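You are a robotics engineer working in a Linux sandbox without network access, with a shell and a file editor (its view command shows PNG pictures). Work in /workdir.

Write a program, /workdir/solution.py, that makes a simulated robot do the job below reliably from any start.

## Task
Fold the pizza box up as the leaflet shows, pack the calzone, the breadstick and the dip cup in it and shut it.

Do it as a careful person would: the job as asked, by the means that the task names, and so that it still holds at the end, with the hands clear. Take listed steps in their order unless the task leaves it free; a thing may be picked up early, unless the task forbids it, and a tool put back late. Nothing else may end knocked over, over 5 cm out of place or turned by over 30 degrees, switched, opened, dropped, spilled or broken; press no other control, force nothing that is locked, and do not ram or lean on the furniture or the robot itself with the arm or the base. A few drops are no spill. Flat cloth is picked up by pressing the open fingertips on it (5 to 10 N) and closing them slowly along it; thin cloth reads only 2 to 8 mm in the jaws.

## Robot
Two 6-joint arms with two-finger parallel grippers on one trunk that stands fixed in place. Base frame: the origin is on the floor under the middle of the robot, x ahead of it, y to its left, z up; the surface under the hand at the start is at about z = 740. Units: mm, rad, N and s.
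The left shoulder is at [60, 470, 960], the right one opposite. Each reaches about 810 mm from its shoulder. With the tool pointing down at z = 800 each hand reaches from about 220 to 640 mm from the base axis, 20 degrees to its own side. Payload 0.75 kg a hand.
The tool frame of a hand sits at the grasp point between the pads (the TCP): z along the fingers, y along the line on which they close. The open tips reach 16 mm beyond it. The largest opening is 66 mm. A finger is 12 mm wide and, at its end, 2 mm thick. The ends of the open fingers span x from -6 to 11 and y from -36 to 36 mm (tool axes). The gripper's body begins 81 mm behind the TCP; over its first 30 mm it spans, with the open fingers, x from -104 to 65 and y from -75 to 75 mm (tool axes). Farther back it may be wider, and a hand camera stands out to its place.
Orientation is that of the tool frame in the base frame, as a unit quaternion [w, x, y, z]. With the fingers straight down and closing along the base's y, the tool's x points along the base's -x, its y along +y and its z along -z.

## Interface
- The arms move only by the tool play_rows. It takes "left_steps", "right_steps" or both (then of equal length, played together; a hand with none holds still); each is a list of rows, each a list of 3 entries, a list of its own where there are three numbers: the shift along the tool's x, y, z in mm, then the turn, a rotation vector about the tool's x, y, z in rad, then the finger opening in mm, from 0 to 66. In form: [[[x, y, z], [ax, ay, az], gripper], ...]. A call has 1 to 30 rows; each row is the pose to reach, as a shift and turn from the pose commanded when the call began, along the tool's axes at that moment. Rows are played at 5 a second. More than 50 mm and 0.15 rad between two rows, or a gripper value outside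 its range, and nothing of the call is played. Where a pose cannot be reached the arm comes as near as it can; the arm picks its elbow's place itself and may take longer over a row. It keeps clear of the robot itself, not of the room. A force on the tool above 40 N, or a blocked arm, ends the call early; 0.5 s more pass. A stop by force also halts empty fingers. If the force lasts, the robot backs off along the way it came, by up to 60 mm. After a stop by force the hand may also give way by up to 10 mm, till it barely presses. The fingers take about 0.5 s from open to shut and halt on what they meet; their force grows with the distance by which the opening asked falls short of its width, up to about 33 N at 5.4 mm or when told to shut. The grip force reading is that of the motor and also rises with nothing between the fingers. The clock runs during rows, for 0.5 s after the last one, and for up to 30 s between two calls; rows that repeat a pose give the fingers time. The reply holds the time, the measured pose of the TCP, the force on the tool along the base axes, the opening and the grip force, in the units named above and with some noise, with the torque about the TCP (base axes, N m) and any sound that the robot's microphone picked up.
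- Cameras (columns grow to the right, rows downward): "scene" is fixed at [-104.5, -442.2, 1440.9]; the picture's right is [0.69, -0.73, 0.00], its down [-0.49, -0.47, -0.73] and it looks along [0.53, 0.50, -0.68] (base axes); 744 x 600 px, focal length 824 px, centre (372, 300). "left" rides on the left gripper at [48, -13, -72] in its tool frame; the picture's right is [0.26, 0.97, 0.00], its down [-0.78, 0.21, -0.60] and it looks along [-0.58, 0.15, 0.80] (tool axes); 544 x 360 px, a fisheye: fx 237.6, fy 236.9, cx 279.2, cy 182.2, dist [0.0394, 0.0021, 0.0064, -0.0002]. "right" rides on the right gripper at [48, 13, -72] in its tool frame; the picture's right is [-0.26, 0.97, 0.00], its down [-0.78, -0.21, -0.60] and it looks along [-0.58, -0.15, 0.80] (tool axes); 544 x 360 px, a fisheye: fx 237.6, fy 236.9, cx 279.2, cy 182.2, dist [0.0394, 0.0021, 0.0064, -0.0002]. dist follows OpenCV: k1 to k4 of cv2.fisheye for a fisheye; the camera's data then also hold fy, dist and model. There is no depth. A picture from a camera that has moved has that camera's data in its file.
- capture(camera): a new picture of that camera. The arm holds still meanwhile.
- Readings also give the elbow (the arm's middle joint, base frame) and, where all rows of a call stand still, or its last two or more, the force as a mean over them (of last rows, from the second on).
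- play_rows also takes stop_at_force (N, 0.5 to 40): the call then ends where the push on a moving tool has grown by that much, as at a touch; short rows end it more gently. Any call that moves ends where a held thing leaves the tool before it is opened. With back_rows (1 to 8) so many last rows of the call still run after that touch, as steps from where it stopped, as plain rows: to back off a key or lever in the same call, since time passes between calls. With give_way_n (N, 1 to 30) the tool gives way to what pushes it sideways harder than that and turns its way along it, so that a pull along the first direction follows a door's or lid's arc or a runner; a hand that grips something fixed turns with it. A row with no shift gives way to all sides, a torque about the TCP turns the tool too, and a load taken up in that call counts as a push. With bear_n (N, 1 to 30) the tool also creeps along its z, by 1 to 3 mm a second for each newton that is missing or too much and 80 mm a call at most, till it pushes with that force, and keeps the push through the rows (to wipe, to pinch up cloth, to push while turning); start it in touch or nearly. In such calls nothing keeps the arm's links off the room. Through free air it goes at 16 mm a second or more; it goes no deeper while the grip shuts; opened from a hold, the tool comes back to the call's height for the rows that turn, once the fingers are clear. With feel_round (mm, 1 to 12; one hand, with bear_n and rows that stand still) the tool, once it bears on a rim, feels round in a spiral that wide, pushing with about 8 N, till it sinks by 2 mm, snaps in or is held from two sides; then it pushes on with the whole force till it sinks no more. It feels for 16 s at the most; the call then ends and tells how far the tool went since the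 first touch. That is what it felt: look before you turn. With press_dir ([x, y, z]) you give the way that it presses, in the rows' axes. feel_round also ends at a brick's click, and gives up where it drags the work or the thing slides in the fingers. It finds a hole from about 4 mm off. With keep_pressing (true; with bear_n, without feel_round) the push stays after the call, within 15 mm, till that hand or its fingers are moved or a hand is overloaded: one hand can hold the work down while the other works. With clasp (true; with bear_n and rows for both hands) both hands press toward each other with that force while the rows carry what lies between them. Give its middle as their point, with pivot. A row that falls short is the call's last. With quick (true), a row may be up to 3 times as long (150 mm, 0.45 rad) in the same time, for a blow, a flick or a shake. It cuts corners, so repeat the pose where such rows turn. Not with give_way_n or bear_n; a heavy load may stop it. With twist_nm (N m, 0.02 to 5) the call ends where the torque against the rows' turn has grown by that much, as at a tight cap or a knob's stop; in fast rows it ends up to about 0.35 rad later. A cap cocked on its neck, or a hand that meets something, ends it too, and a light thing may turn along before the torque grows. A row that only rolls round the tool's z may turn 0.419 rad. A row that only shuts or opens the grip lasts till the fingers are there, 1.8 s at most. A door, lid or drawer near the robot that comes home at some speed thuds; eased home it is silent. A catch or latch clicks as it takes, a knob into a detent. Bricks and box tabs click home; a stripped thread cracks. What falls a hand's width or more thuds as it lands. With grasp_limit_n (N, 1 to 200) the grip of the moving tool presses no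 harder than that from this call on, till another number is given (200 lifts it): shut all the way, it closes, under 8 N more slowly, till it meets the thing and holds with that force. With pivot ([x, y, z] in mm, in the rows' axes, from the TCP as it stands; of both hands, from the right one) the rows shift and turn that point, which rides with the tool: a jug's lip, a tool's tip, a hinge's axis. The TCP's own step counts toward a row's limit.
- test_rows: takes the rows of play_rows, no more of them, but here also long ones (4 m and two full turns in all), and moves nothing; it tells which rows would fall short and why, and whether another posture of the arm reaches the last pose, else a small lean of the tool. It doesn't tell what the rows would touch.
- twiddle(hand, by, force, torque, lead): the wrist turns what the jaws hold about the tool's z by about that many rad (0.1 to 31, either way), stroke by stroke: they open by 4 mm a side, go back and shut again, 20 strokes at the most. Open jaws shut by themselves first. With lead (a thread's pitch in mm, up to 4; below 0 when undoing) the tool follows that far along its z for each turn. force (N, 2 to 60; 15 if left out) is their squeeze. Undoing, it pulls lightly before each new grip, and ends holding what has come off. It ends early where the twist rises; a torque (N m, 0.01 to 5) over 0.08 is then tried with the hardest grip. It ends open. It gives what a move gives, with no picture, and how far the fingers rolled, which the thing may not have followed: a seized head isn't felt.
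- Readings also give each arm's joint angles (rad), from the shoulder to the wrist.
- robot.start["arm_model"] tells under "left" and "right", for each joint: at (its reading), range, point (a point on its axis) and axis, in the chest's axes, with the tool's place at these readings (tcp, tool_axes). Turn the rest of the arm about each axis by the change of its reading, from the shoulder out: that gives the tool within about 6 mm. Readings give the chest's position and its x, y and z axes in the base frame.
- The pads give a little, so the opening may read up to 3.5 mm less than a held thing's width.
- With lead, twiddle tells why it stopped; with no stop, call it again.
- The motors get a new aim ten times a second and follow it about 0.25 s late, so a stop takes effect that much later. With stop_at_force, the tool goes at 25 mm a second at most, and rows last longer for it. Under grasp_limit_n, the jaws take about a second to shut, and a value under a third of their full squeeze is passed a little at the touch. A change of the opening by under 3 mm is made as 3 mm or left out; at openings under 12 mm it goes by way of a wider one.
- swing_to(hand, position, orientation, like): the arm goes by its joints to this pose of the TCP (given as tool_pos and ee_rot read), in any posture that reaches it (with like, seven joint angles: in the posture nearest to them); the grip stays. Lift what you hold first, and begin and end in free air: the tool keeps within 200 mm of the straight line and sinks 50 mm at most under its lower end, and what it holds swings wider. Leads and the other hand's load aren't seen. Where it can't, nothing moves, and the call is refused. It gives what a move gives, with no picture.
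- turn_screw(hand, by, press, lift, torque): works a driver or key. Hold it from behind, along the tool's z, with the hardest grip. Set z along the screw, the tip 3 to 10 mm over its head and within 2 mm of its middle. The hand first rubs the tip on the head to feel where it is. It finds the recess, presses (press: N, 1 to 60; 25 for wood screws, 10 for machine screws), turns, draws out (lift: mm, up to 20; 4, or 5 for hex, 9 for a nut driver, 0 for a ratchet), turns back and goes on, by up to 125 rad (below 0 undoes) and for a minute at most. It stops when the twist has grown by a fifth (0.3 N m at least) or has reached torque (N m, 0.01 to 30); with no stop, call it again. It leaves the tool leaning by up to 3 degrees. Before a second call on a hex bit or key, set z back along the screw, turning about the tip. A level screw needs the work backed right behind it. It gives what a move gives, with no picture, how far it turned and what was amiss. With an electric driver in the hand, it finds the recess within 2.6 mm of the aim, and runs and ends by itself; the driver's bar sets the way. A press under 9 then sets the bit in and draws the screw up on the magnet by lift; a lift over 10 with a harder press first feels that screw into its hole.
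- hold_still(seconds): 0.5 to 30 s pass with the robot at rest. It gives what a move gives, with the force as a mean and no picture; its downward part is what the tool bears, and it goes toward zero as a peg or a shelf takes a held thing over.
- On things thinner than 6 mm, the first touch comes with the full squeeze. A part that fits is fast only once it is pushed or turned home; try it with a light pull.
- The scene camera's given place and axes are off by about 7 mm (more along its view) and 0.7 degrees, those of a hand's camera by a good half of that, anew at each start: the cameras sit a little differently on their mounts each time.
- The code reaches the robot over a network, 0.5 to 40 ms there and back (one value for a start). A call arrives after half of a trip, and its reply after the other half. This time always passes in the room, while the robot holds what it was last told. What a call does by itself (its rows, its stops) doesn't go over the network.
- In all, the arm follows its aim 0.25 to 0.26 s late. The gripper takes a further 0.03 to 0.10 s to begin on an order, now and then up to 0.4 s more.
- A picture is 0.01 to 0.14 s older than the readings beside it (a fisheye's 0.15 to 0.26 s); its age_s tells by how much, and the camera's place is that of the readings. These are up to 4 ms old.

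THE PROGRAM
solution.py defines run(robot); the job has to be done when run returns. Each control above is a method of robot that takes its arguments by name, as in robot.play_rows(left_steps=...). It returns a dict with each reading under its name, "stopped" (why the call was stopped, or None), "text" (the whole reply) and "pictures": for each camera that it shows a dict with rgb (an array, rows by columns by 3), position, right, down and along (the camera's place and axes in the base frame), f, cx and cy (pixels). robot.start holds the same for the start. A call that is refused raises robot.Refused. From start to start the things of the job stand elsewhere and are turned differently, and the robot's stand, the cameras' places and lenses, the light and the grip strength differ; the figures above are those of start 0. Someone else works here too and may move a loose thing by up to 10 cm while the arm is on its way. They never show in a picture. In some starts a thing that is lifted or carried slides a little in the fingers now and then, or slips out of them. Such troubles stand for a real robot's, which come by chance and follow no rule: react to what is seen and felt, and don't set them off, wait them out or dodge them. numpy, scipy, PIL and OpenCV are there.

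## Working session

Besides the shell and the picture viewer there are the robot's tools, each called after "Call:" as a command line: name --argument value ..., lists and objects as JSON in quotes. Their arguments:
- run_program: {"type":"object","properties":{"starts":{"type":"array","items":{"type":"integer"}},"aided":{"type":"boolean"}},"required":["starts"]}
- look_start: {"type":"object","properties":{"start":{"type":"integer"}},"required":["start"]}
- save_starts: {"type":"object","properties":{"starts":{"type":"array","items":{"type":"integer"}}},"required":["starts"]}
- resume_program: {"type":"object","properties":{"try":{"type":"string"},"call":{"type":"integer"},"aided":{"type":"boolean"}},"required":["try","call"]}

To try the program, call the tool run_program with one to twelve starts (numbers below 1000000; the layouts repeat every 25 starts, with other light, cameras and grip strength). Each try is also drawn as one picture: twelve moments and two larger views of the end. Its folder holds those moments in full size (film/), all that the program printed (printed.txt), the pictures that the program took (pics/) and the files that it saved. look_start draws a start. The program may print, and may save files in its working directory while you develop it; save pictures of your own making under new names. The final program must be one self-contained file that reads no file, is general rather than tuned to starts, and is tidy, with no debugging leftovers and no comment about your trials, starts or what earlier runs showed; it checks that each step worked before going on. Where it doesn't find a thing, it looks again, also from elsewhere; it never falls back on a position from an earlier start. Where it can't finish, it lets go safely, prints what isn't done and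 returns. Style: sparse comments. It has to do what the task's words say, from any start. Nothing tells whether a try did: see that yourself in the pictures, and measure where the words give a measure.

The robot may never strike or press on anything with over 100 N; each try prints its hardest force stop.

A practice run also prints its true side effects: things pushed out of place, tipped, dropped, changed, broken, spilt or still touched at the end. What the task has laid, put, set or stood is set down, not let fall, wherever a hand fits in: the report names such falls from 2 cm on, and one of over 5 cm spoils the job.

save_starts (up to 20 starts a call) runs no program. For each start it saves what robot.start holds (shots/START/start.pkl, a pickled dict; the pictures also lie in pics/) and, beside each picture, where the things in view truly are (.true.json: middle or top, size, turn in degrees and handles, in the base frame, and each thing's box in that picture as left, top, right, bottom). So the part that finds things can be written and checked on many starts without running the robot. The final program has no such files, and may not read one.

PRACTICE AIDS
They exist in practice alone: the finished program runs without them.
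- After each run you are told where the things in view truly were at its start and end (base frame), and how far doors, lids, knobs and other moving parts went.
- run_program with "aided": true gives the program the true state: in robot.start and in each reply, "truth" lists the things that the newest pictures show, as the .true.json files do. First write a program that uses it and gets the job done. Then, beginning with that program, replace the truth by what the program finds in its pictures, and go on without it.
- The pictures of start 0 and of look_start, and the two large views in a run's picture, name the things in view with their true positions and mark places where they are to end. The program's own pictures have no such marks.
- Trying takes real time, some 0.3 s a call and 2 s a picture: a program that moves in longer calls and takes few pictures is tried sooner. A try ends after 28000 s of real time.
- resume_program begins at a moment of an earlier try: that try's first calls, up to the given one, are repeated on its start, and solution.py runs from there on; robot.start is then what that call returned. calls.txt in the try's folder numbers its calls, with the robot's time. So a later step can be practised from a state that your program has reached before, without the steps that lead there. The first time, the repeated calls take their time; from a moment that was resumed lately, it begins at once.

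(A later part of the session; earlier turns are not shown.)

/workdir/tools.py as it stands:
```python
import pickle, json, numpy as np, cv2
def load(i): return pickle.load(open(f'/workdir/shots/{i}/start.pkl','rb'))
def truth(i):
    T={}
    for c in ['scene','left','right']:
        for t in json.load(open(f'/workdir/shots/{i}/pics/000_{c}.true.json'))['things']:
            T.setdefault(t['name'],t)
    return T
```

View /workdir/v/a.png

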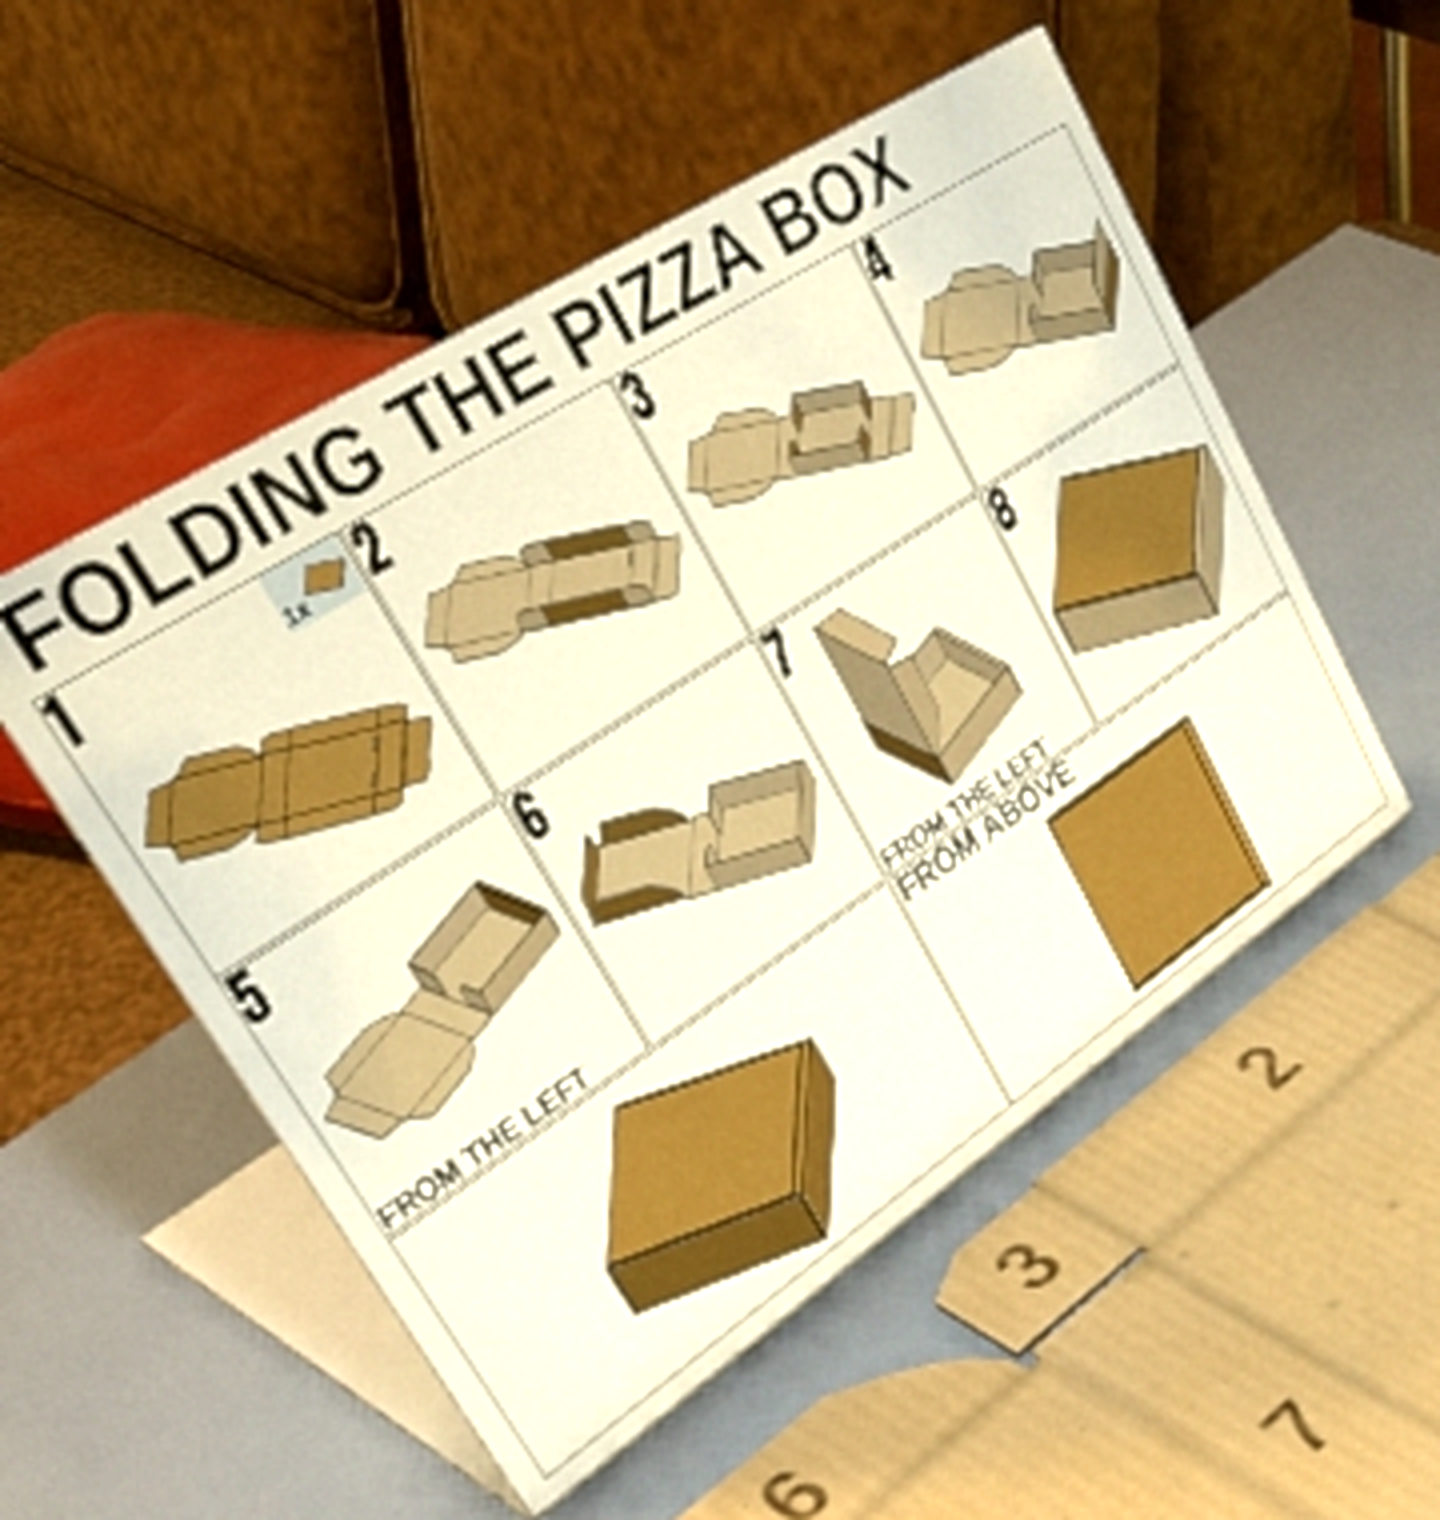

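```bash
cd /workdir && python3 -c "
from tools import *
d=load(0); print(d.keys())
for i in range(25):
    d=load(i); p=d['pictures']['scene']; print(i,d['left_tool_pos'],d['right_tool_pos'],d['chest position'],p['position'].round(),p['f'],p['rgb'].shape,d['arm_model']['left']['point'][1],d['arm_model']['right']['point'][1])
import collections
A=collections.defaultdict(list)
for i in range(25):
    T=truth(i); b=T['pizza box']; 
    c=np.array(b['centre'])
    pl=np.array(T['pizza box left side']['centre']);pr=np.array(T['pizza box right side']['centre'])
    pb=np.array(T['pizza box back wall']['centre']);pf=np.array(T['pizza box inner wall']['centre'])
    a=np.arctan2(*(pb-pf)[1::-1])-np.pi/2
    R=np.array([[np.cos(a),-np.sin(a),0],[np.sin(a),np.cos(a),0],[0,0,1]])
    for n,t in T.items():
        if n.startswith('pizza box '):
            for k in ['centre','pivot','top']:
                if k in t: A[n,k].append(R.T@(np.array(t[k])-c))
            if 'handles' in t: A[n,'h'].append(R.T@(np.array(t['handles'][0])-c))
            if 'axis' in t: A[n,'axis'].append(R.T@(np.array(t['axis'])))
            if 'now' in t: A[n,'now'].append([t['now']]+t['shut_open'])
for k,v in sorted(A.items()): print(k,len(v),np.mean(v,0).round(1),np.std(v,0).round(1))
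"

```

```text
dict_keys(['stopped', 'text', 't', 'left_tool_pos', 'left_ee_rot', 'left_wrist_force', 'left_torque', 'left_width', 'left_gripper_force', 'left_joint angles', 'left_elbow', 'right_tool_pos', 'right_ee_rot', 'right_wrist_force', 'right_torque', 'right_width', 'right_gripper_force', 'right_joint angles', 'right_elbow', 'chest position', 'chest axes', 'pictures', 'arm_model'])
0 [347.8, 54.0, 971.3] [421.9, -284.2, 1000.0] [0.0, -0.1, 959.8] [-104. -442. 1441.] 824.2 (600, 744, 3) [60.0, 470.0, 0.0] [60.0, -470.0, 0.0]
1 [324.6, 138.0, 1014.7] [351.5, -225.1, 1060.4] [-0.1, -0.0, 959.9] [   8.  785. 1360.] 770.0 (600, 744, 3) [60.0, 470.0, 0.0] [60.0, -470.0, 0.0]
2 [350.7, 31.8, 1022.7] [330.5, -254.6, 1052.9] [-0.1, -0.0, 960.1] [ 297.  739. 1420.] 597.0 (600, 744, 3) [60.0, 470.0, 0.0] [60.0, -470.0, 0.0]
3 [376.8, 178.5, 986.0] [364.2, -204.5, 1039.9] [-0.0, -0.1, 960.4] [ 226. -981. 1522.] 824.2 (600, 744, 3) [60.0, 470.0, 0.0] [60.0, -470.0, 0.0]
4 [340.1, 93.7, 1015.2] [305.8, -177.1, 1063.2] [0.0, 0.0, 960.0] [  21.  695. 1491.] 562.9 (600, 744, 3) [60.0, 470.0, 0.0] [60.0, -470.0, 0.0]
5 [336.8, 104.0, 1031.3] [327.9, -130.1, 1037.3] [0.1, -0.1, 960.0] [ 208. -540. 1524.] 695.8 (600, 744, 3) [60.0, 470.0, 0.0] [60.0, -470.0, 0.0]
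6 [309.0, 172.2, 1076.6] [378.7, -172.1, 988.7] [-0.1, -0.0, 959.9] [  42.  817. 1484.] 794.0 (600, 744, 3) [60.0, 470.0, 0.0] [60.0, -470.0, 0.0]
7 [343.6, 76.4, 985.2] [338.8, -244.4, 1047.0] [-0.0, -0.0, 960.0] [-144.  601. 1434.] 593.4 (600, 744, 3) [60.0, 470.0, 0.0] [60.0, -470.0, 0.0]
8 [280.6, 68.9, 1056.5] [398.4, -246.8, 999.7] [0.1, -0.1, 960.0] [ 104. -344. 1642.] 600.2 (600, 744, 3) [60.0, 470.0, 0.0] [60.0, -470.0, 0.0]
9 [287.5, 18.2, 1046.0] [363.3, -274.1, 980.6] [0.1, -0.1, 960.0] [  89. -654. 1909.] 824.2 (600, 744, 3) [60.0, 470.0, 0.0] [60.0, -470.0, 0.0]
10 [373.9, 185.2, 1005.6] [315.1, -159.7, 1062.0] [0.0, -0.0, 960.0] [ 224. -688. 1358.] 824.2 (600, 744, 3) [60.0, 470.0, 0.0] [60.0, -470.0, 0.0]
11 [280.0, 71.3, 1058.0] [415.2, -295.6, 1003.1] [-0.1, 0.2, 959.9] [ 350.  811. 1429.] 605.2 (600, 744, 3) [60.0, 470.0, 0.0] [60.0, -470.0, 0.0]
12 [361.6, 208.9, 1039.6] [343.6, -75.1, 1000.0] [-0.2, -0.1, 960.0] [  29.  872. 1388.] 724.3 (600, 744, 3) [60.0, 470.0, 0.0] [60.0, -470.0, 0.0]
13 [286.4, -23.7, 943.3] [438.2, -394.9, 1049.7] [-0.1, -0.0, 960.1] [-317.  564. 1784.] 824.2 (600, 744, 3) [60.0, 470.0, 0.0] [60.0, -470.0, 0.0]
14 [284.1, 50.8, 1066.1] [336.6, -247.9, 1069.8] [-0.1, 0.0, 960.2] [ 154.  674. 1556.] 583.5 (600, 744, 3) [60.0, 470.0, 0.0] [60.0, -470.0, 0.0]
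15 [314.7, 161.5, 1066.0] [336.8, -102.0, 985.8] [0.0, -0.0, 960.2] [   9.  727. 1554.] 605.0 (600, 744, 3) [60.0, 470.0, 0.0] [60.0, -470.0, 0.0]
16 [319.5, 150.6, 1017.1] [283.7, -51.7, 1060.7] [0.1, -0.1, 959.9] [ 215.  743. 1602.] 640.4 (600, 744, 3) [60.0, 470.0, 0.0] [60.0, -470.0, 0.0]
17 [347.5, 58.8, 1037.7] [390.8, -268.8, 1054.6] [-0.1, 0.0, 960.0] [   4. -281. 1620.] 743.9 (600, 744, 3) [60.0, 470.0, 0.0] [60.0, -470.0, 0.0]
18 [275.9, 84.8, 1053.3] [444.3, -341.0, 988.9] [-0.0, -0.1, 960.1] [ 150.  752. 1399.] 574.3 (600, 744, 3) [60.0, 470.0, 0.0] [60.0, -470.0, 0.0]
19 [275.9, 84.9, 1074.3] [261.4, -123.1, 1075.2] [0.0, -0.0, 959.8] [  15. 1114. 1499.] 824.2 (600, 744, 3) [60.0, 470.0, 0.0] [60.0, -470.0, 0.0]
20 [335.0, 110.0, 1033.6] [373.8, -183.9, 970.5] [0.1, -0.0, 960.0] [ -43. 1346. 1919.] 824.2 (600, 744, 3) [60.0, 470.0, 0.0] [60.0, -470.0, 0.0]
21 [358.8, 214.1, 1036.1] [395.9, -128.0, 970.1] [0.1, 0.1, 960.0] [  33. -329. 1461.] 801.2 (600, 744, 3) [60.0, 470.0, 0.0] [60.0, -470.0, 0.0]
22 [315.6, 159.3, 1045.0] [418.8, -233.9, 974.4] [-0.0, 0.0, 960.0] [ 183.  846. 1407.] 560.2 (600, 744, 3) [60.0, 470.0, 0.0] [60.0, -470.0, 0.0]
23 [326.1, 135.1, 1010.3] [328.9, -127.0, 1027.6] [0.0, -0.0, 960.0] [ 118. -538. 1951.] 824.2 (600, 744, 3) [60.0, 470.0, 0.0] [60.0, -470.0, 0.0]
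24 [331.0, 122.5, 1041.0] [317.2, -155.2, 1040.6] [-0.0, -0.1, 960.0] [ 131.  798. 1369.] 675.4 (600, 744, 3) [60.0, 470.0, 0.0] [60.0, -470.0, 0.0]Traceback (most recent call last):
  File "<string>", line 12, in <module>
    pb=np.array(T['pizza box back wall']['centre']);pf=np.array(T['pizza box inner wall']['centre'])
                                                                ~^^^^^^^^^^^^^^^^^^^^^^^^
KeyError: 'pizza box inner wall'
```

```bash
cd /workdir && python3 -c "
from tools import *
import collections
A=collections.defaultdict(list)
for i in range(25):
    T=truth(i); b=T['pizza box']; 
    c=np.array(b['centre'])
    a=np.radians(b['yaw'])
    R=np.array([[np.cos(a),-np.sin(a),0],[np.sin(a),np.cos(a),0],[0,0,1]])
    for n,t in T.items():
        if n.startswith('pizza box '):
            for k in ['centre','pivot','top']:
                if k in t: A[n,k].append(R.T@(np.array(t[k])-c))
            if 'handles' in t: A[n,'h'].append(R.T@(np.array(t['handles'][0])-c))
            if 'axis' in t: A[n,'axis'].append(R.T@(np.array(t['axis'])))
            if 'now' in t: A[n,'now'].append([t['now']]+t['shut_open'])
np.set_printoptions(suppress=True)
for k,v in sorted(A.items()): print(k,len(v),np.mean(v,0).round(1),np.std(v,0).round(1))
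"
cat > rect.py <<'EOF'
from tools import *
def project(p,P):
    P=np.asarray(P,float); d=P-p['position']
    x=d@p['right'];y=d@p['down'];z=d@p['along']
    if p.get('model')=='fisheye':
        r=np.hypot(x,y); th=np.arctan2(r,z); k=p['dist']
        td=th*(1+k[0]*th**2+k[1]*th**4+k[2]*th**6+k[3]*th**8)
        s=td/np.maximum(r,1e-9)
        return np.stack([p['f']*x*s+p['cx'],p['fy']*y*s+p['cy']],-1)
    return np.stack([p['f']*x/z+p['cx'],p['f']*y/z+p['cy']],-1)
def rectify(p,c,yaw,xr,yr,s,z=743):
    a=np.radians(yaw)
    u=np.arange(yr[1],yr[0],-1/s); v=np.arange(xr[1],xr[0],-1/s)
    Y,X=np.meshgrid(u,v)
    P=np.stack([c[0]+X*np.cos(a)-Y*np.sin(a),c[1]+X*np.sin(a)+Y*np.cos(a),0*X+z],-1)
    uv=project(p,P).astype(np.float32)
    return cv2.remap(p['rgb'],uv[...,0],uv[...,1],cv2.INTER_CUBIC)
if __name__=='__main__':
    out=[]
    for i in [6,17]:
        d=load(i);b=truth(i)['pizza box']
        im=rectify(d['pictures']['scene'],b['centre'],b['yaw'],(-160,160),(-220,400),3)
        im=np.clip(im*1.5,0,255).astype(np.uint8)
        for y in range(-200,400,50):
            cv2.line(im,((400-y)*3,0),((400-y)*3,20),(0,255,0));cv2.putText(im,str(y),((400-y)*3,35),0,.5,(0,255,0))
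        for x in range(-150,160,50):
            cv2.line(im,(0,(160-x)*3),(20,(160-x)*3),(0,255,0));cv2.putText(im,str(x),(25,(160-x)*3),0,.5,(0,255,0))
        out.append(im)
    cv2.imwrite('v/a.png',np.vstack(out)[...,::-1])
EOF
python3 rect.py
```

```text
('pizza box back wall', 'axis') 25 [1. 0. 0.] [0. 0. 0.]
('pizza box back wall', 'centre') 25 [ -0.1 117.3   0. ] [0.8 0.3 0. ]
('pizza box back wall', 'now') 25 [ 0. 90.  0.] [0. 0. 0.]
('pizza box back wall', 'pivot') 25 [-0.1 91.6  0. ] [0.7 0.4 0. ]
('pizza box front wall', 'axis') 25 [-1. -0.  0.] [0. 0. 0.]
('pizza box front wall', 'centre') 25 [   0.1 -117.3    0. ] [0.7 0.4 0. ]
('pizza box front wall', 'now') 25 [ 0. 90.  0.] [0. 0. 0.]
('pizza box front wall', 'pivot') 25 [  0.  -91.6   0. ] [0.7 0.4 0. ]
('pizza box inner wall', 'axis') 23 [-1. -0.  0.] [0. 0. 0.]
('pizza box inner wall', 'centre') 23 [  -0.  -174.7   -0. ] [0.9 0.4 0.2]
('pizza box inner wall', 'h') 23 [   0.1 -191.7   -0. ] [1.  0.3 0.2]
('pizza box inner wall', 'now') 23 [ 0. 90.  0.] [0. 0. 0.]
('pizza box inner wall', 'pivot') 23 [   0.  -149.4   -0. ] [0.9 0.4 0.2]
('pizza box inside', 'top') 25 [0.  1.7 2. ] [0.4 0.4 0.2]
('pizza box left back ear', 'axis') 25 [1. 0. 0.] [0. 0. 0.]
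('pizza box left back ear', 'centre') 25 [-112.1  116.6    0. ] [0.7 0.7 0. ]
('pizza box left back ear', 'h') 25 [-101.9  138.6    0. ] [0.9 0.7 0. ]
('pizza box left back ear', 'now') 25 [ 0. 90.  0.] [0. 0. 0.]
('pizza box left back ear', 'pivot') 25 [-113.    88.2    0. ] [0.5 0.7 0. ]
('pizza box left front ear', 'axis') 25 [-1. -0.  0.] [0. 0. 0.]
('pizza box left front ear', 'centre') 25 [-112.  -117.6    0. ] [0.7 0.7 0. ]
('pizza box left front ear', 'h') 25 [-101.7 -140.3   -0. ] [0.9 0.7 0.2]
('pizza box left front ear', 'now') 25 [ 0. 90.  0.] [0. 0. 0.]
('pizza box left front ear', 'pivot') 25 [-112.8  -88.2    0. ] [0.6 0.8 0. ]
('pizza box left lid wing', 'axis') 14 [-0.  1.  0.] [0. 0. 0.]
('pizza box left lid wing', 'centre') 14 [-102.1  232.8   -0.1] [1.2 0.5 0.3]
('pizza box left lid wing', 'h') 14 [-117.   244.5   -0.1] [1.3 0.6 0.3]
('pizza box left lid wing', 'now') 14 [ 0. 90.  0.] [0. 0. 0.]
('pizza box left lid wing', 'pivot') 14 [-82.  229.3  -0.1] [1.4 0.4 0.3]
('pizza box left side', 'axis') 25 [-0.  1.  0.] [0. 0. 0.]
('pizza box left side', 'centre') 25 [-112.1   -0.1    0. ] [0.4 0.7 0. ]
('pizza box left side', 'now') 25 [ 0. 90.  0.] [0. 0. 0.]
('pizza box left side', 'pivot') 25 [-86.6  -0.1   0. ] [0.5 0.7 0. ]
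('pizza box lid', 'axis') 9 [1. 0. 0.] [0. 0. 0.]
('pizza box lid', 'centre') 9 [ -0.5 229.5  -0.1] [0.8 0.5 0.3]
('pizza box lid', 'now') 9 [ 0. 90.  0.] [0. 0. 0.]
('pizza box lid', 'pivot') 9 [ -0.2 142.8  -0.1] [0.5 0.4 0.3]
('pizza box right back ear', 'axis') 13 [ 1. -0.  0.] [0. 0. 0.]
('pizza box right back ear', 'centre') 13 [111.9 116.6   0. ] [0.7 0.6 0. ]
('pizza box right back ear', 'h') 13 [107.8 138.6   0. ] [0.9 0.5 0. ]
('pizza box right back ear', 'now') 13 [ 0. 90.  0.] [0. 0. 0.]
('pizza box right back ear', 'pivot') 13 [112.6  88.3   0. ] [0.6 0.6 0. ]
('pizza box right front ear', 'axis') 17 [-1. -0.  0.] [0. 0. 0.]
('pizza box right front ear', 'centre') 17 [ 111.9 -117.6    0. ] [0.7 0.5 0. ]
('pizza box right front ear', 'h') 17 [ 107.7 -140.3    0. ] [0.7 0.6 0. ]
('pizza box right front ear', 'now') 17 [ 0. 90.  0.] [0. 0. 0.]
('pizza box right front ear', 'pivot') 17 [112.7 -88.4   0. ] [0.7 0.7 0. ]
('pizza box right lid wing', 'axis') 1 [-0. -1.  0.] [0. 0. 0.]
('pizza box right lid wing', 'centre') 1 [101.3 233.2   0. ] [0. 0. 0.]
('pizza box right lid wing', 'h') 1 [115.8 244.7   0. ] [0. 0. 0.]
('pizza box right lid wing', 'now') 1 [ 0. 90.  0.] [0. 0. 0.]
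('pizza box right lid wing', 'pivot') 1 [ 81.8 229.7   0. ] [0. 0. 0.]
('pizza box right side', 'axis') 25 [ 0. -1.  0.] [0. 0. 0.]
('pizza box right side', 'centre') 25 [112.2   0.1   0. ] [0.5 0.6 0. ]
('pizza box right side', 'now') 25 [ 0. 90.  0.] [0. 0. 0.]
('pizza box right side', 'pivot') 25 [86.4  0.   0. ] [0.4 0.5 0. ]
('pizza box wall top', 'axis') 24 [-1. -0.  0.] [0. 0. 0.]
('pizza box wall top', 'centre') 24 [  -0.1 -146.2    0. ] [0.9 0.4 0. ]
('pizza box wall top', 'now') 24 [ 0. 90.  0.] [0. 0. 0.]
('pizza box wall top', 'pivot') 24 [   0.1 -142.6    0. ] [0.8 0.4 0. ]
```

View /workdir/v/a.png

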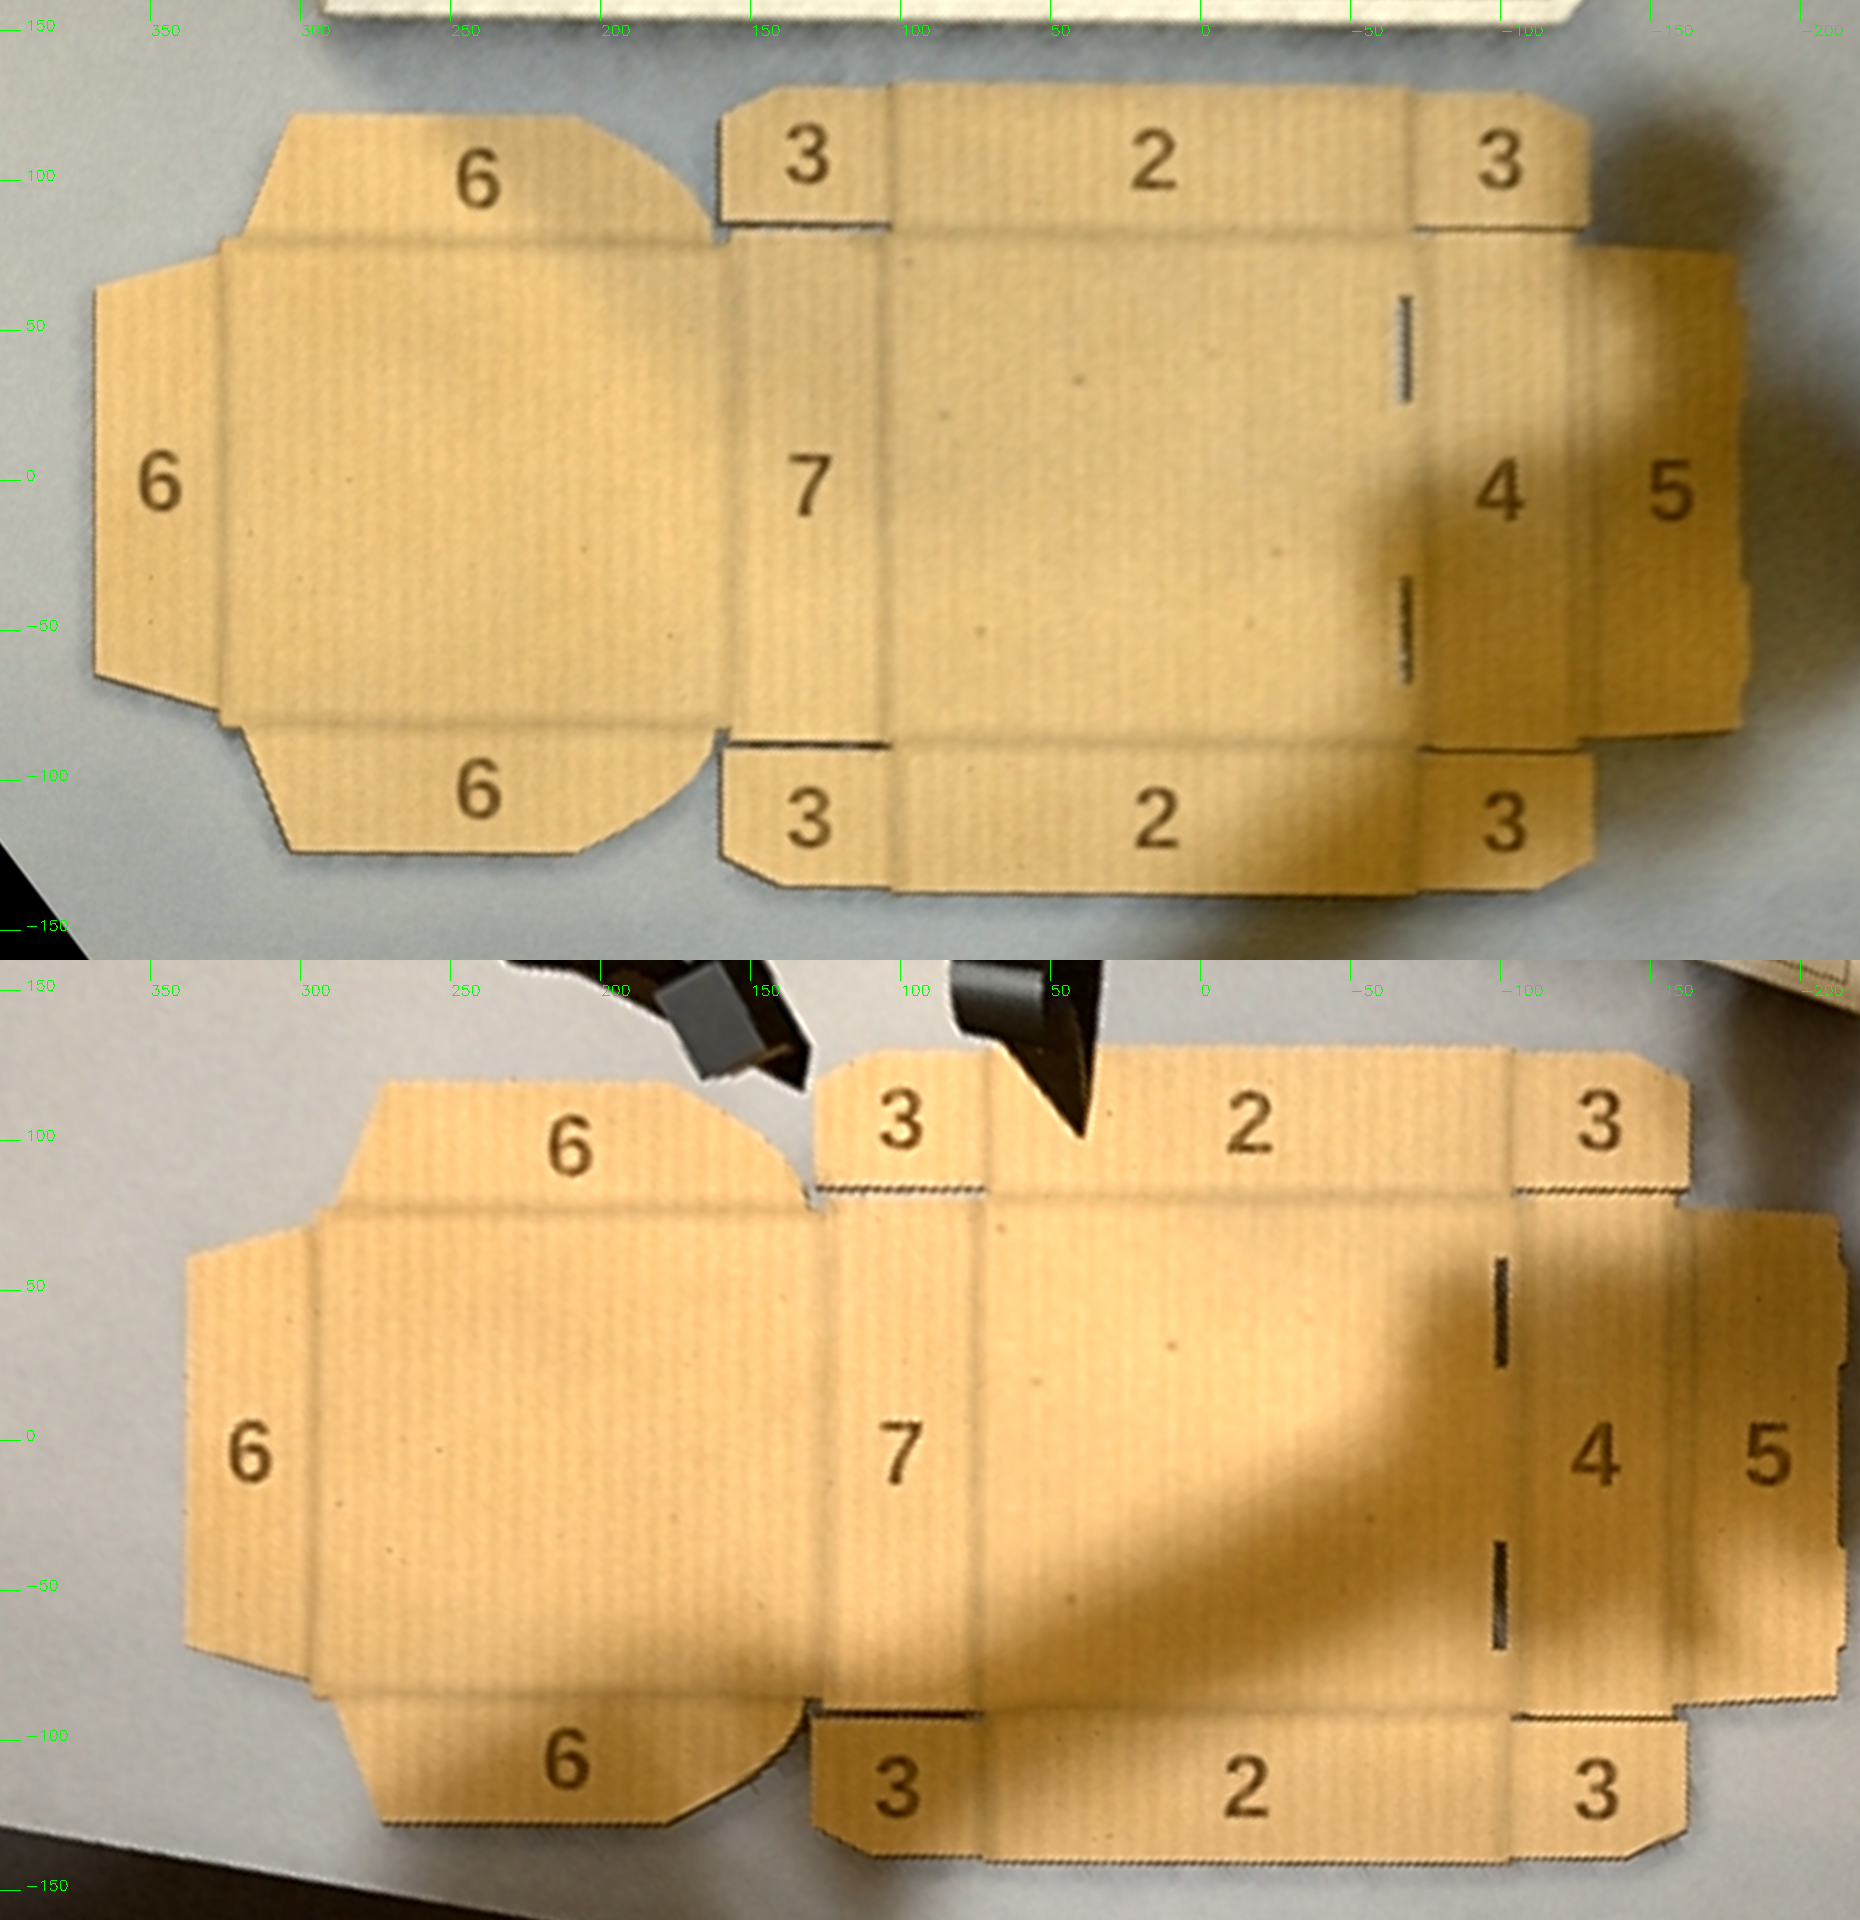

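```bash
cd /workdir && cat > solution.py <<'EOF'
import os, time, pickle
import numpy as np
from scipy.spatial.transform import Rotation as Rot

def rot(q): return Rot.from_quat([q[1],q[2],q[3],q[0]]).as_matrix()
def frame(z,y):
    z=np.array(z,float); z/=np.linalg.norm(z); y=np.array(y,float); y-=z*(y@z); y/=np.linalg.norm(y)
    return np.column_stack([np.cross(y,z),y,z])

def run(robot):
    print(os.getcwd(), os.listdir('.'), os.cpu_count())
    print([m for m in dir(robot) if not m.startswith('_')])
    s=robot.start
    print(s.keys())
    cmd={h:(np.array(s[h+'_tool_pos']),rot(s[h+'_ee_rot'])) for h in ('left','right')}
    def go(h,p,R,w,**k):
        p0,R0=cmd[h]
        d=R0.T@(np.array(p)-p0); rv=Rot.from_matrix(R0.T@R).as_rotvec()
        n=int(max(np.linalg.norm(d)/30,np.linalg.norm(rv)/0.12))+1
        rows=[[list(d*(i+1)/n),list(rv*(i+1)/n),w] for i in range(n)]
        t=time.time()
        r=robot.play_rows(**{h+'_steps':rows},**k)
        cmd[h]=(np.array(p,float),R)
        print('----',h,p,n,time.time()-t, 'pos err',np.array(r[h+'_tool_pos'])-p,'rot err',Rot.from_matrix(R.T@rot(r[h+'_ee_rot'])).as_rotvec(), r['pictures'].keys())
        return r
    r=go('left',[380,100,900],frame([0,0,-1],[0,1,0]),66)
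    print(r['text']); print(r.keys())
    r=go('right',[380,-90,900],frame([0,1,-0.3],[-1,0,0]),66)
    print(r['text'])
    r=robot.capture(camera='right'); print(r['text'])
    r=go('left',[380,20,870],frame([0,0,-1],[0,1,0]),66)
    r=robot.capture(camera='right')
    r=robot.capture(camera='scene')
    r=go('left',[380,20,870],frame([0,0,-1],[-1,0,0]),66)
    r=robot.capture(camera='right')
    r=robot.capture(camera='scene')
    r=go('left',[380,20,870],frame([0,0,-1],[-1,0,0]),0)
    r=robot.capture(camera='right')
    r=robot.capture(camera='left')
    r=robot.hold_still(seconds=2); print(r['text'])
    r=robot.test_rows(left_steps=[[[0,0,0],[0,0,0],0],[[300,0,0],[0,0,0],0]]); print(r)
EOF
```

```text
(no output)
```

Call:
run_program --starts '[0]' --aided true

```text
start 0: the program ran to its end; ended at 14 s after 14 calls; force stops 0; side effects: none; picture: runs/003_start0/film.png
truly, at the start (base frame, mm): pizza box middle [416.0, 110.0, 741.0], turned 11.0 degrees; calzone middle [398.0, -261.0, 761.0], turned -55.0 degrees; pizza box inside top [416.0, 111.0, 743.0], turned 11.0 degrees; breadstick middle [474.0, -222.0, 760.0], turned -68.0 degrees; dip cup middle [545.0, -185.0, 762.0], turned -52.0 degrees; pizza box left side middle [306.0, 88.0, 741.0], turned to 0.0 degrees (shut 90.0, open 0.0); pizza box left front ear middle [329.0, -27.0, 741.0], turned to -0.0 degrees (shut 90.0, open 0.0); pizza box front wall middle [439.0, -5.0, 741.0], turned to -0.0 degrees (shut 90.0, open 0.0); pizza box wall top middle [445.0, -34.0, 741.0], turned to -0.0 degrees (shut 90.0, open 0.0); serving board middle [474.0, -222.0, 745.0], turned -62.0 degrees; pizza box left back ear middle [284.0, 202.0, 741.0], turned to 0.0 degrees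 (shut 90.0, open 0.0); pizza box inner wall middle [450.0, -62.0, 741.0], turned to 0.0 degrees (shut 90.0, open 0.0); pizza box back wall middle [394.0, 225.0, 741.0], turned to -0.0 degrees (shut 90.0, open 0.0); pizza box right side middle [526.0, 132.0, 741.0], turned to 0.0 degrees (shut 90.0, open 0.0); pizza box right front ear middle [549.0, 16.0, 741.0], turned to -0.0 degrees (shut 90.0, open 0.0); pizza box right back ear middle [503.0, 246.0, 741.0], turned to 0.0 degrees (shut 90.0, open 0.0)
truly, at the end (base frame, mm): pizza box middle [416.0, 110.0, 741.0], turned 11.0 degrees; calzone middle [398.0, -261.0, 761.0], turned -55.0 degrees; pizza box inside top [416.0, 111.0, 743.0], turned 11.0 degrees; breadstick middle [474.0, -222.0, 760.0], turned -68.0 degrees; pizza box front wall middle [439.0, -5.0, 741.0], turned to -0.0 degrees (shut 90.0, open 0.0); pizza box left front ear middle [329.0, -27.0, 741.0], turned to -0.0 degrees (shut 90.0, open 0.0); pizza box wall top middle [445.0, -34.0, 741.0], turned to -0.0 degrees (shut 90.0, open 0.0); pizza box left side middle [306.0, 88.0, 741.0], turned to 0.0 degrees (shut 90.0, open 0.0); pizza box inner wall middle [450.0, -62.0, 741.0], turned to 0.0 degrees (shut 90.0, open 0.0); pizza box right front ear middle [549.0, 16.0, 741.0], turned to -0.0 degrees (shut 90.0, open 0.0); pizza box right side middle [526.0, 132.0, 741.0], turned to 0.0 degrees (shut 90.0, open 0.0); serving board middle [474.0, -222.0, 745.0], turned -62.0 degrees; pizza box back wall middle [394.0, 225.0, 741.0], turned to -0.0 degrees (shut 90.0, open 0.0); pizza box left back ear middle [284.0, 202.0, 741.0], turned to 0.0 degrees (shut 90.0, open 0.0); pizza box right back ear middle [503.0, 246.0, 741.0], turned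 to 0.0 degrees (shut 90.0, open 0.0); pizza box lid middle [372.0, 335.0, 741.0], turned to 0.0 degrees (shut 90.0, open 0.0)
truly, parts that move: pizza box left side turns from 90 (shut) to 0 (open) degrees: 0 at the start, 0 to 0 on the way, 0 at the end; pizza box left front ear turns from 90 (shut) to 0 (open) degrees: -0 at the start, -0 to -0 on the way, -0 at the end; pizza box front wall turns from 90 (shut) to 0 (open) degrees: -0 at the start, -0 to -0 on the way, -0 at the end; pizza box wall top turns from 90 (shut) to 0 (open) degrees: -0 at the start, -0 to -0 on the way, -0 at the end; pizza box left back ear turns from 90 (shut) to 0 (open) degrees: 0 at the start, 0 to 0 on the way, 0 at the end; pizza box inner wall turns from 90 (shut) to 0 (open) degrees: 0 at the start, 0 to 0 on the way, 0 at the end; pizza box back wall turns from 90 (shut) to 0 (open) degrees: -0 at the start, -0 to -0 on the way, -0 at the end; pizza box right side turns from 90 (shut) to 0 (open) degrees: 0 at the start, 0 to 0 on the way, 0 at the end
w': 11.0}, {'name': 'breadstick', 'centre': [474.0, -222.0, 760.0], 'size': [103.0, 28.0, 20.0], 'yaw': -68.0, 'tilt': 0, 'foot_top_z': [750.0, 770.0]}, {'name': 'pizza box front wall', 'centre': [439.0, -5.0, 741.0], 'moves': 'turns', 'axis': [-0.98, -0.2, 0.0], 'pivot': [434.0, 20.0, 741.0], 'now': -0.0, 'shut_open': [90.0, 0.0]}, {'name': 'pizza box left front ear', 'centre': [329.0, -27.0, 741.0], 'handles': [[344.0, -48.0, 741.0]], 'moves': 'turns', 'axis': [-0.98, -0.2, 0.0], 'pivot': [323.0, 1.0, 741.0], 'now': -0.0, 'shut_open': [90.0, 0.0]}, {'name': 'pizza box wall top', 'centre': [445.0, -34.0, 741.0], 'moves': 'turns', 'axis': [-0.98, -0.2, 0.0], 'pivot': [444.0, -30.0, 741.0], 'now': -0.0, 'shut_open': [90.0, 0.0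]}, {'name': 'pizza box left side', 'centre': [306.0, 88.0, 741.0], 'moves': 'turns', 'axis': [-0.2, 0.98, 0.0], 'pivot': [332.0, 93.0, 741.0], 'now': 0.0, 'shut_open': [90.0, 0.0]}, {'name': 'pizza box inner wall', 'centre': [450.0, -62.0, 741.0], 'handles': [[454.0, -78.0, 741.0]], 'moves': 'turns', 'axis': [-0.98, -0.2, 0.0], 'pivot': [446.0, -37.0, 741.0], 'now': 0.0, 'shut_open': [90.0, 0.0]}, {'name': 'pizza box right front ear', 'centre': [549.0, 16.0, 741.0], 'handles': [[549.0, -7.0, 741.0]], 'moves': 'turns', 'axis': [-0.98, -0.2, 0.0], 'pivot': [544.0, 45.0, 741.0], 'now': -0.0, 'shut_open': [90.0, 0.0]}, {'name': 'pizza box right side', 'centre': [526.0, 132.0, 741.0], 'moves': 'turns', 'axis': [0.2, -0.98, 0.0], 'pivot': [501.0, 127.0, 741.0], 'now': 0.0, 'shut_open': [90.0, 0.0]}, {'name': 'serving board', 'centre': [474.0, -222.0, 745.0], 'size': [125.0, 280.0, 10.0], 'yaw': -62.0, 'tilt': 0, 'foot_top_z': [740.0, 750.0]}, {'name': 'pizza box back wall', 'centre': [394.0, 225.0, 741.0], 'moves': 'turns', 'axis': [0.98, 0.2, 0.0], 'pivot': [399.0, 200.0, 741.0], 'now': -0.0, 'shut_open': [90.0, 0.0]}, {'name': 'pizza box left back ear', 'centre': [284.0, 202.0, 741.0], 'handles': [[290.0, 226.0, 741.0]], 'moves': 'turns', 'axis': [0.98, 0.2, 0.0], 'pivot': [289.0, 174.0, 741.0], 'now': 0.0, 'shut_open': [90.0, 0.0]}, {'name': 'pizza box right back ear', 'centre': [503.0, 246.0, 741.0], 'handles': [[495.0, 267.0, 741.0]], 'moves': 'turns', 'axis': [0.98, 0.2, 0.0], 'pivot': [510.0, 218.0, 741.0], 'now': 0.0, 'shut_open': [90.0, 0.0]}, {'name': 'pizza box lid', 'centre': [372.0, 335.0, 741.0], 'moves': 'turns', 'axis': [0.98, 0.2, 0.0], 'pivot': [389.0, 250.0, 741.0], 'now': 0.0, 'shut_open': [90.0, 0.0]}], 'pictures': {}}
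```

```bash
cd /workdir && ls -R runs/003_start0 | head -60 && cut -c1-400 runs/003_start0/printed.txt | grep -v truth | head -150; cat runs/003_start0/calls.txt | cut -c1-200
```

```text
runs/003_start0:
calls.txt
film
film.png
pics
printed.txt
solution.py

runs/003_start0/film:
00_0s.png
01_0s.png
02_5s.png
03_5s.png
04_5s.png
05_7s.png
06_7s.png
07_10s.png
08_10s.png
09_10s.png
10_14s.png
11_14s.png

runs/003_start0/pics:
000_left.json
000_left.png
000_right.json
000_right.png
000_scene.json
000_scene.png
004_right.json
004_right.png
006_right.json
006_right.png
007_scene.json
007_scene.png
009_right.json
009_right.png
010_scene.json
010_scene.png
012_right.json
012_right.png
013_left.json
013_left.png
/workdir/runs/003_start0 ['.link', 'solution.py', 'printed.txt', 'pics'] 2
['Refused', 'start']
---- left [380, 100, 900] 4 0.8715415000915527 pos err [-0.1 -0.1 -6.8] rot err [-0.01199962  0.01399956 -0.00599981] dict_keys([])
t: 1.4
left_tool_pos: [379.9, 99.9, 893.2]
left_ee_rot: [-0.007, -0.003, 1.0, 0.006]
left_wrist_force: [8.8, -10.7, -1.6]
left_torque: [0.16, 0.04, -0.02]
left_width: 65.9
left_gripper_force: 0.0
left_joint angles: [0.857, 0.548, 0.0, 1.333, 0.003, 1.278, 0.862]
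left_elbow: [196.1, 313.2, 1184.9]
right_tool_pos: [422.0, -284.5, 1000.0]
right_ee_rot: [-0.006, -0.002, 1.0, -0.005]
right_wrist_force: [-2.0, -0.3, -0.5]
right_torque: [0.05, -0.03, -0.01]
right_width: 65.9
right_gripper_force: 0.1
right_joint angles: [0.475, 0.183, 0.0, 1.536, -0.003, 1.438, 0.471]
right_elbow: [160.9, -418.0, 1244.0]
left joints allow a turn about the tool's z of: [3.84, -2.094]
chest position: [0.0, -0.1, 959.8]
chest axes: [[1.0, 0.0, 0.0], [0.0, 1.0, 0.0], [0.0, 0.0, 1.0]]
dict_keys(['stopped', 'text', 't', 'left_tool_pos', 'left_ee_rot', 'left_wrist_force', 'left_torque', 'left_width', 'left_gripper_force', 'left_joint angles', 'left_elbow', 'right_tool_pos', 'right_ee_rot', 'right_wrist_force', 'right_torque', 'right_width', 'right_gripper_force', 'right_joint angles', 'right_elbow', "left joints allow a turn about the tool's z of", 'chest position', 'chest axes',
---- right [380, -90, 900] 17 2.3664751052856445 pos err [ 0.1 -2.3  0.5] rot err [0.00678234 0.00874659 0.00200641] dict_keys([])
t: 5.3
left_tool_pos: [379.7, 99.9, 893.3]
left_ee_rot: [-0.007, -0.003, 1.0, 0.005]
left_wrist_force: [7.3, -8.4, -1.4]
left_torque: [0.16, 0.04, 0.0]
left_width: 65.9
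left_gripper_force: 0.0
left_joint angles: [0.857, 0.546, 0.0, 1.337, 0.005, 1.274, 0.862]
left_elbow: [195.0, 314.0, 1185.0]
right_tool_pos: [380.1, -92.3, 900.5]
right_ee_rot: [0.421, -0.567, 0.571, 0.418]
right_wrist_force: [-5.3, -3.4, 3.1]
right_torque: [-0.18, -0.02, -0.05]
right_width: 65.9
right_gripper_force: 0.0
right_joint angles: [0.531, 0.473, 0.0, 2.026, 1.824, 1.012, -2.491]
right_elbow: [224.0, -373.9, 1200.1]
right joints allow a turn about the tool's z of: [5.411, -0.524]
chest position: [0.0, -0.1, 959.8]
chest axes: [[1.0, 0.0, 0.0], [0.0, 1.0, 0.0], [0.0, 0.0, 1.0]]
taken
---- left [380, 20, 870] 3 0.7011849880218506 pos err [-2.1  0.5  3.5] rot err [0.00199999 0.00399999 0.00399999] dict_keys([])
---- left [380, 20, 870] 14 1.7668921947479248 pos err [-0.7 -0.1  2.7] rot err [0.         0.00282885 0.        ] dict_keys([])
---- left [380, 20, 870] 1 0.6582729816436768 pos err [ 0.6 -1.   2.9] rot err [ 0.00565767  0.00565767 -0.00282884] dict_keys([])
t: 13.8
left_tool_pos: [380.4, 19.2, 872.4]
left_ee_rot: [0.0, 0.708, -0.706, 0.004]
left_wrist_force: [3.0, -3.7, 1.8]
left_mean force: [3.24, -4.33, 1.86]
left_torque: [0.11, 0.17, 0.04]
left_width: 0.0
left_gripper_force: 25.2
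left_joint angles: [0.953, 0.799, 0.0, 0.955, -0.002, 1.381, 2.525]
left_elbow: [209.0, 261.2, 1126.9]
right_tool_pos: [380.8, -91.6, 901.2]
right_ee_rot: [0.422, -0.567, 0.57, 0.419]
right_wrist_force: [-2.8, -2.5, 2.3]
right_mean force: [-3.16, -2.01, 2.49]
right_torque: [-0.18, -0.03, -0.04]
right_width: 65.9
right_gripper_force: 0.0
right_joint angles: [0.531, 0.475, 0.0, 2.021, 1.826, 1.016, -2.491]
right_elbow: [224.0, -373.9, 1200.1]
chest position: [0.0, -0.1, 959.8]
chest axes: [[1.0, 0.0, 0.0], [0.0, 1.0, 0.0], [0.0, 0.0, 1.0]]
1 1.4 s play_rows
2 5.3 s play_rows
3 5.3 s capture
4 6.5 s play_rows
5 6.5 s capture
6 6.6 s capture
7 9.9 s play_rows
8 10.0 s capture
9 10.0 s capture
10 11.2 s play_rows
11 11.2 s capture
12 11.2 s capture
13 13.8 s hold_still
14 13.8 s test_rows
```

```bash
cd /workdir && cat > mont.py <<'EOF'
import sys
from PIL import Image
def mont(files,out='v/a.png',cols=2,scale=1.5,gain=1.0,gamma=1.0):
    ims=[Image.open(f).convert('RGB') for f in files]
    w=max(i.width for i in ims); h=max(i.height for i in ims)
    w=int(w*scale);h=int(h*scale)
    rows=(len(ims)+cols-1)//cols
    W=Image.new('RGB',(w*cols,h*rows))
    for j,i in enumerate(ims):
        W.paste(i.resize((int(i.width*scale),int(i.height*scale)),Image.LANCZOS),((j%cols)*w,(j//cols)*h))
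    W.point(lambda v:min(255,int(255*(v*gain/255)**gamma))).save(out)
if __name__=='__main__':
    a=sys.argv[1:]; k={}
    fs=[]
    for x in a:
        if '=' in x:
            n,v=x.split('='); k[n]=v if n=='out' else (int(v) if n=='cols' else float(v))
        else: fs.append(x)
    mont(fs,**k)
EOF
python3 mont.py runs/003_start0/pics/{006_right,009_right,012_right,013_left}.png gamma=0.5 scale=1.6
python3 -c "
from PIL import Image
a=Image.open('runs/003_start0/pics/007_scene.png').crop((200,50,600,400));b=Image.open('runs/003_start0/pics/010_scene.png').crop((200,50,600,400))
a.save('v/1.png');b.save('v/2.png')"
python3 mont.py v/1.png v/2.png gamma=0.45 scale=2.2 out=v/b.png
```

```text
(no output)
```

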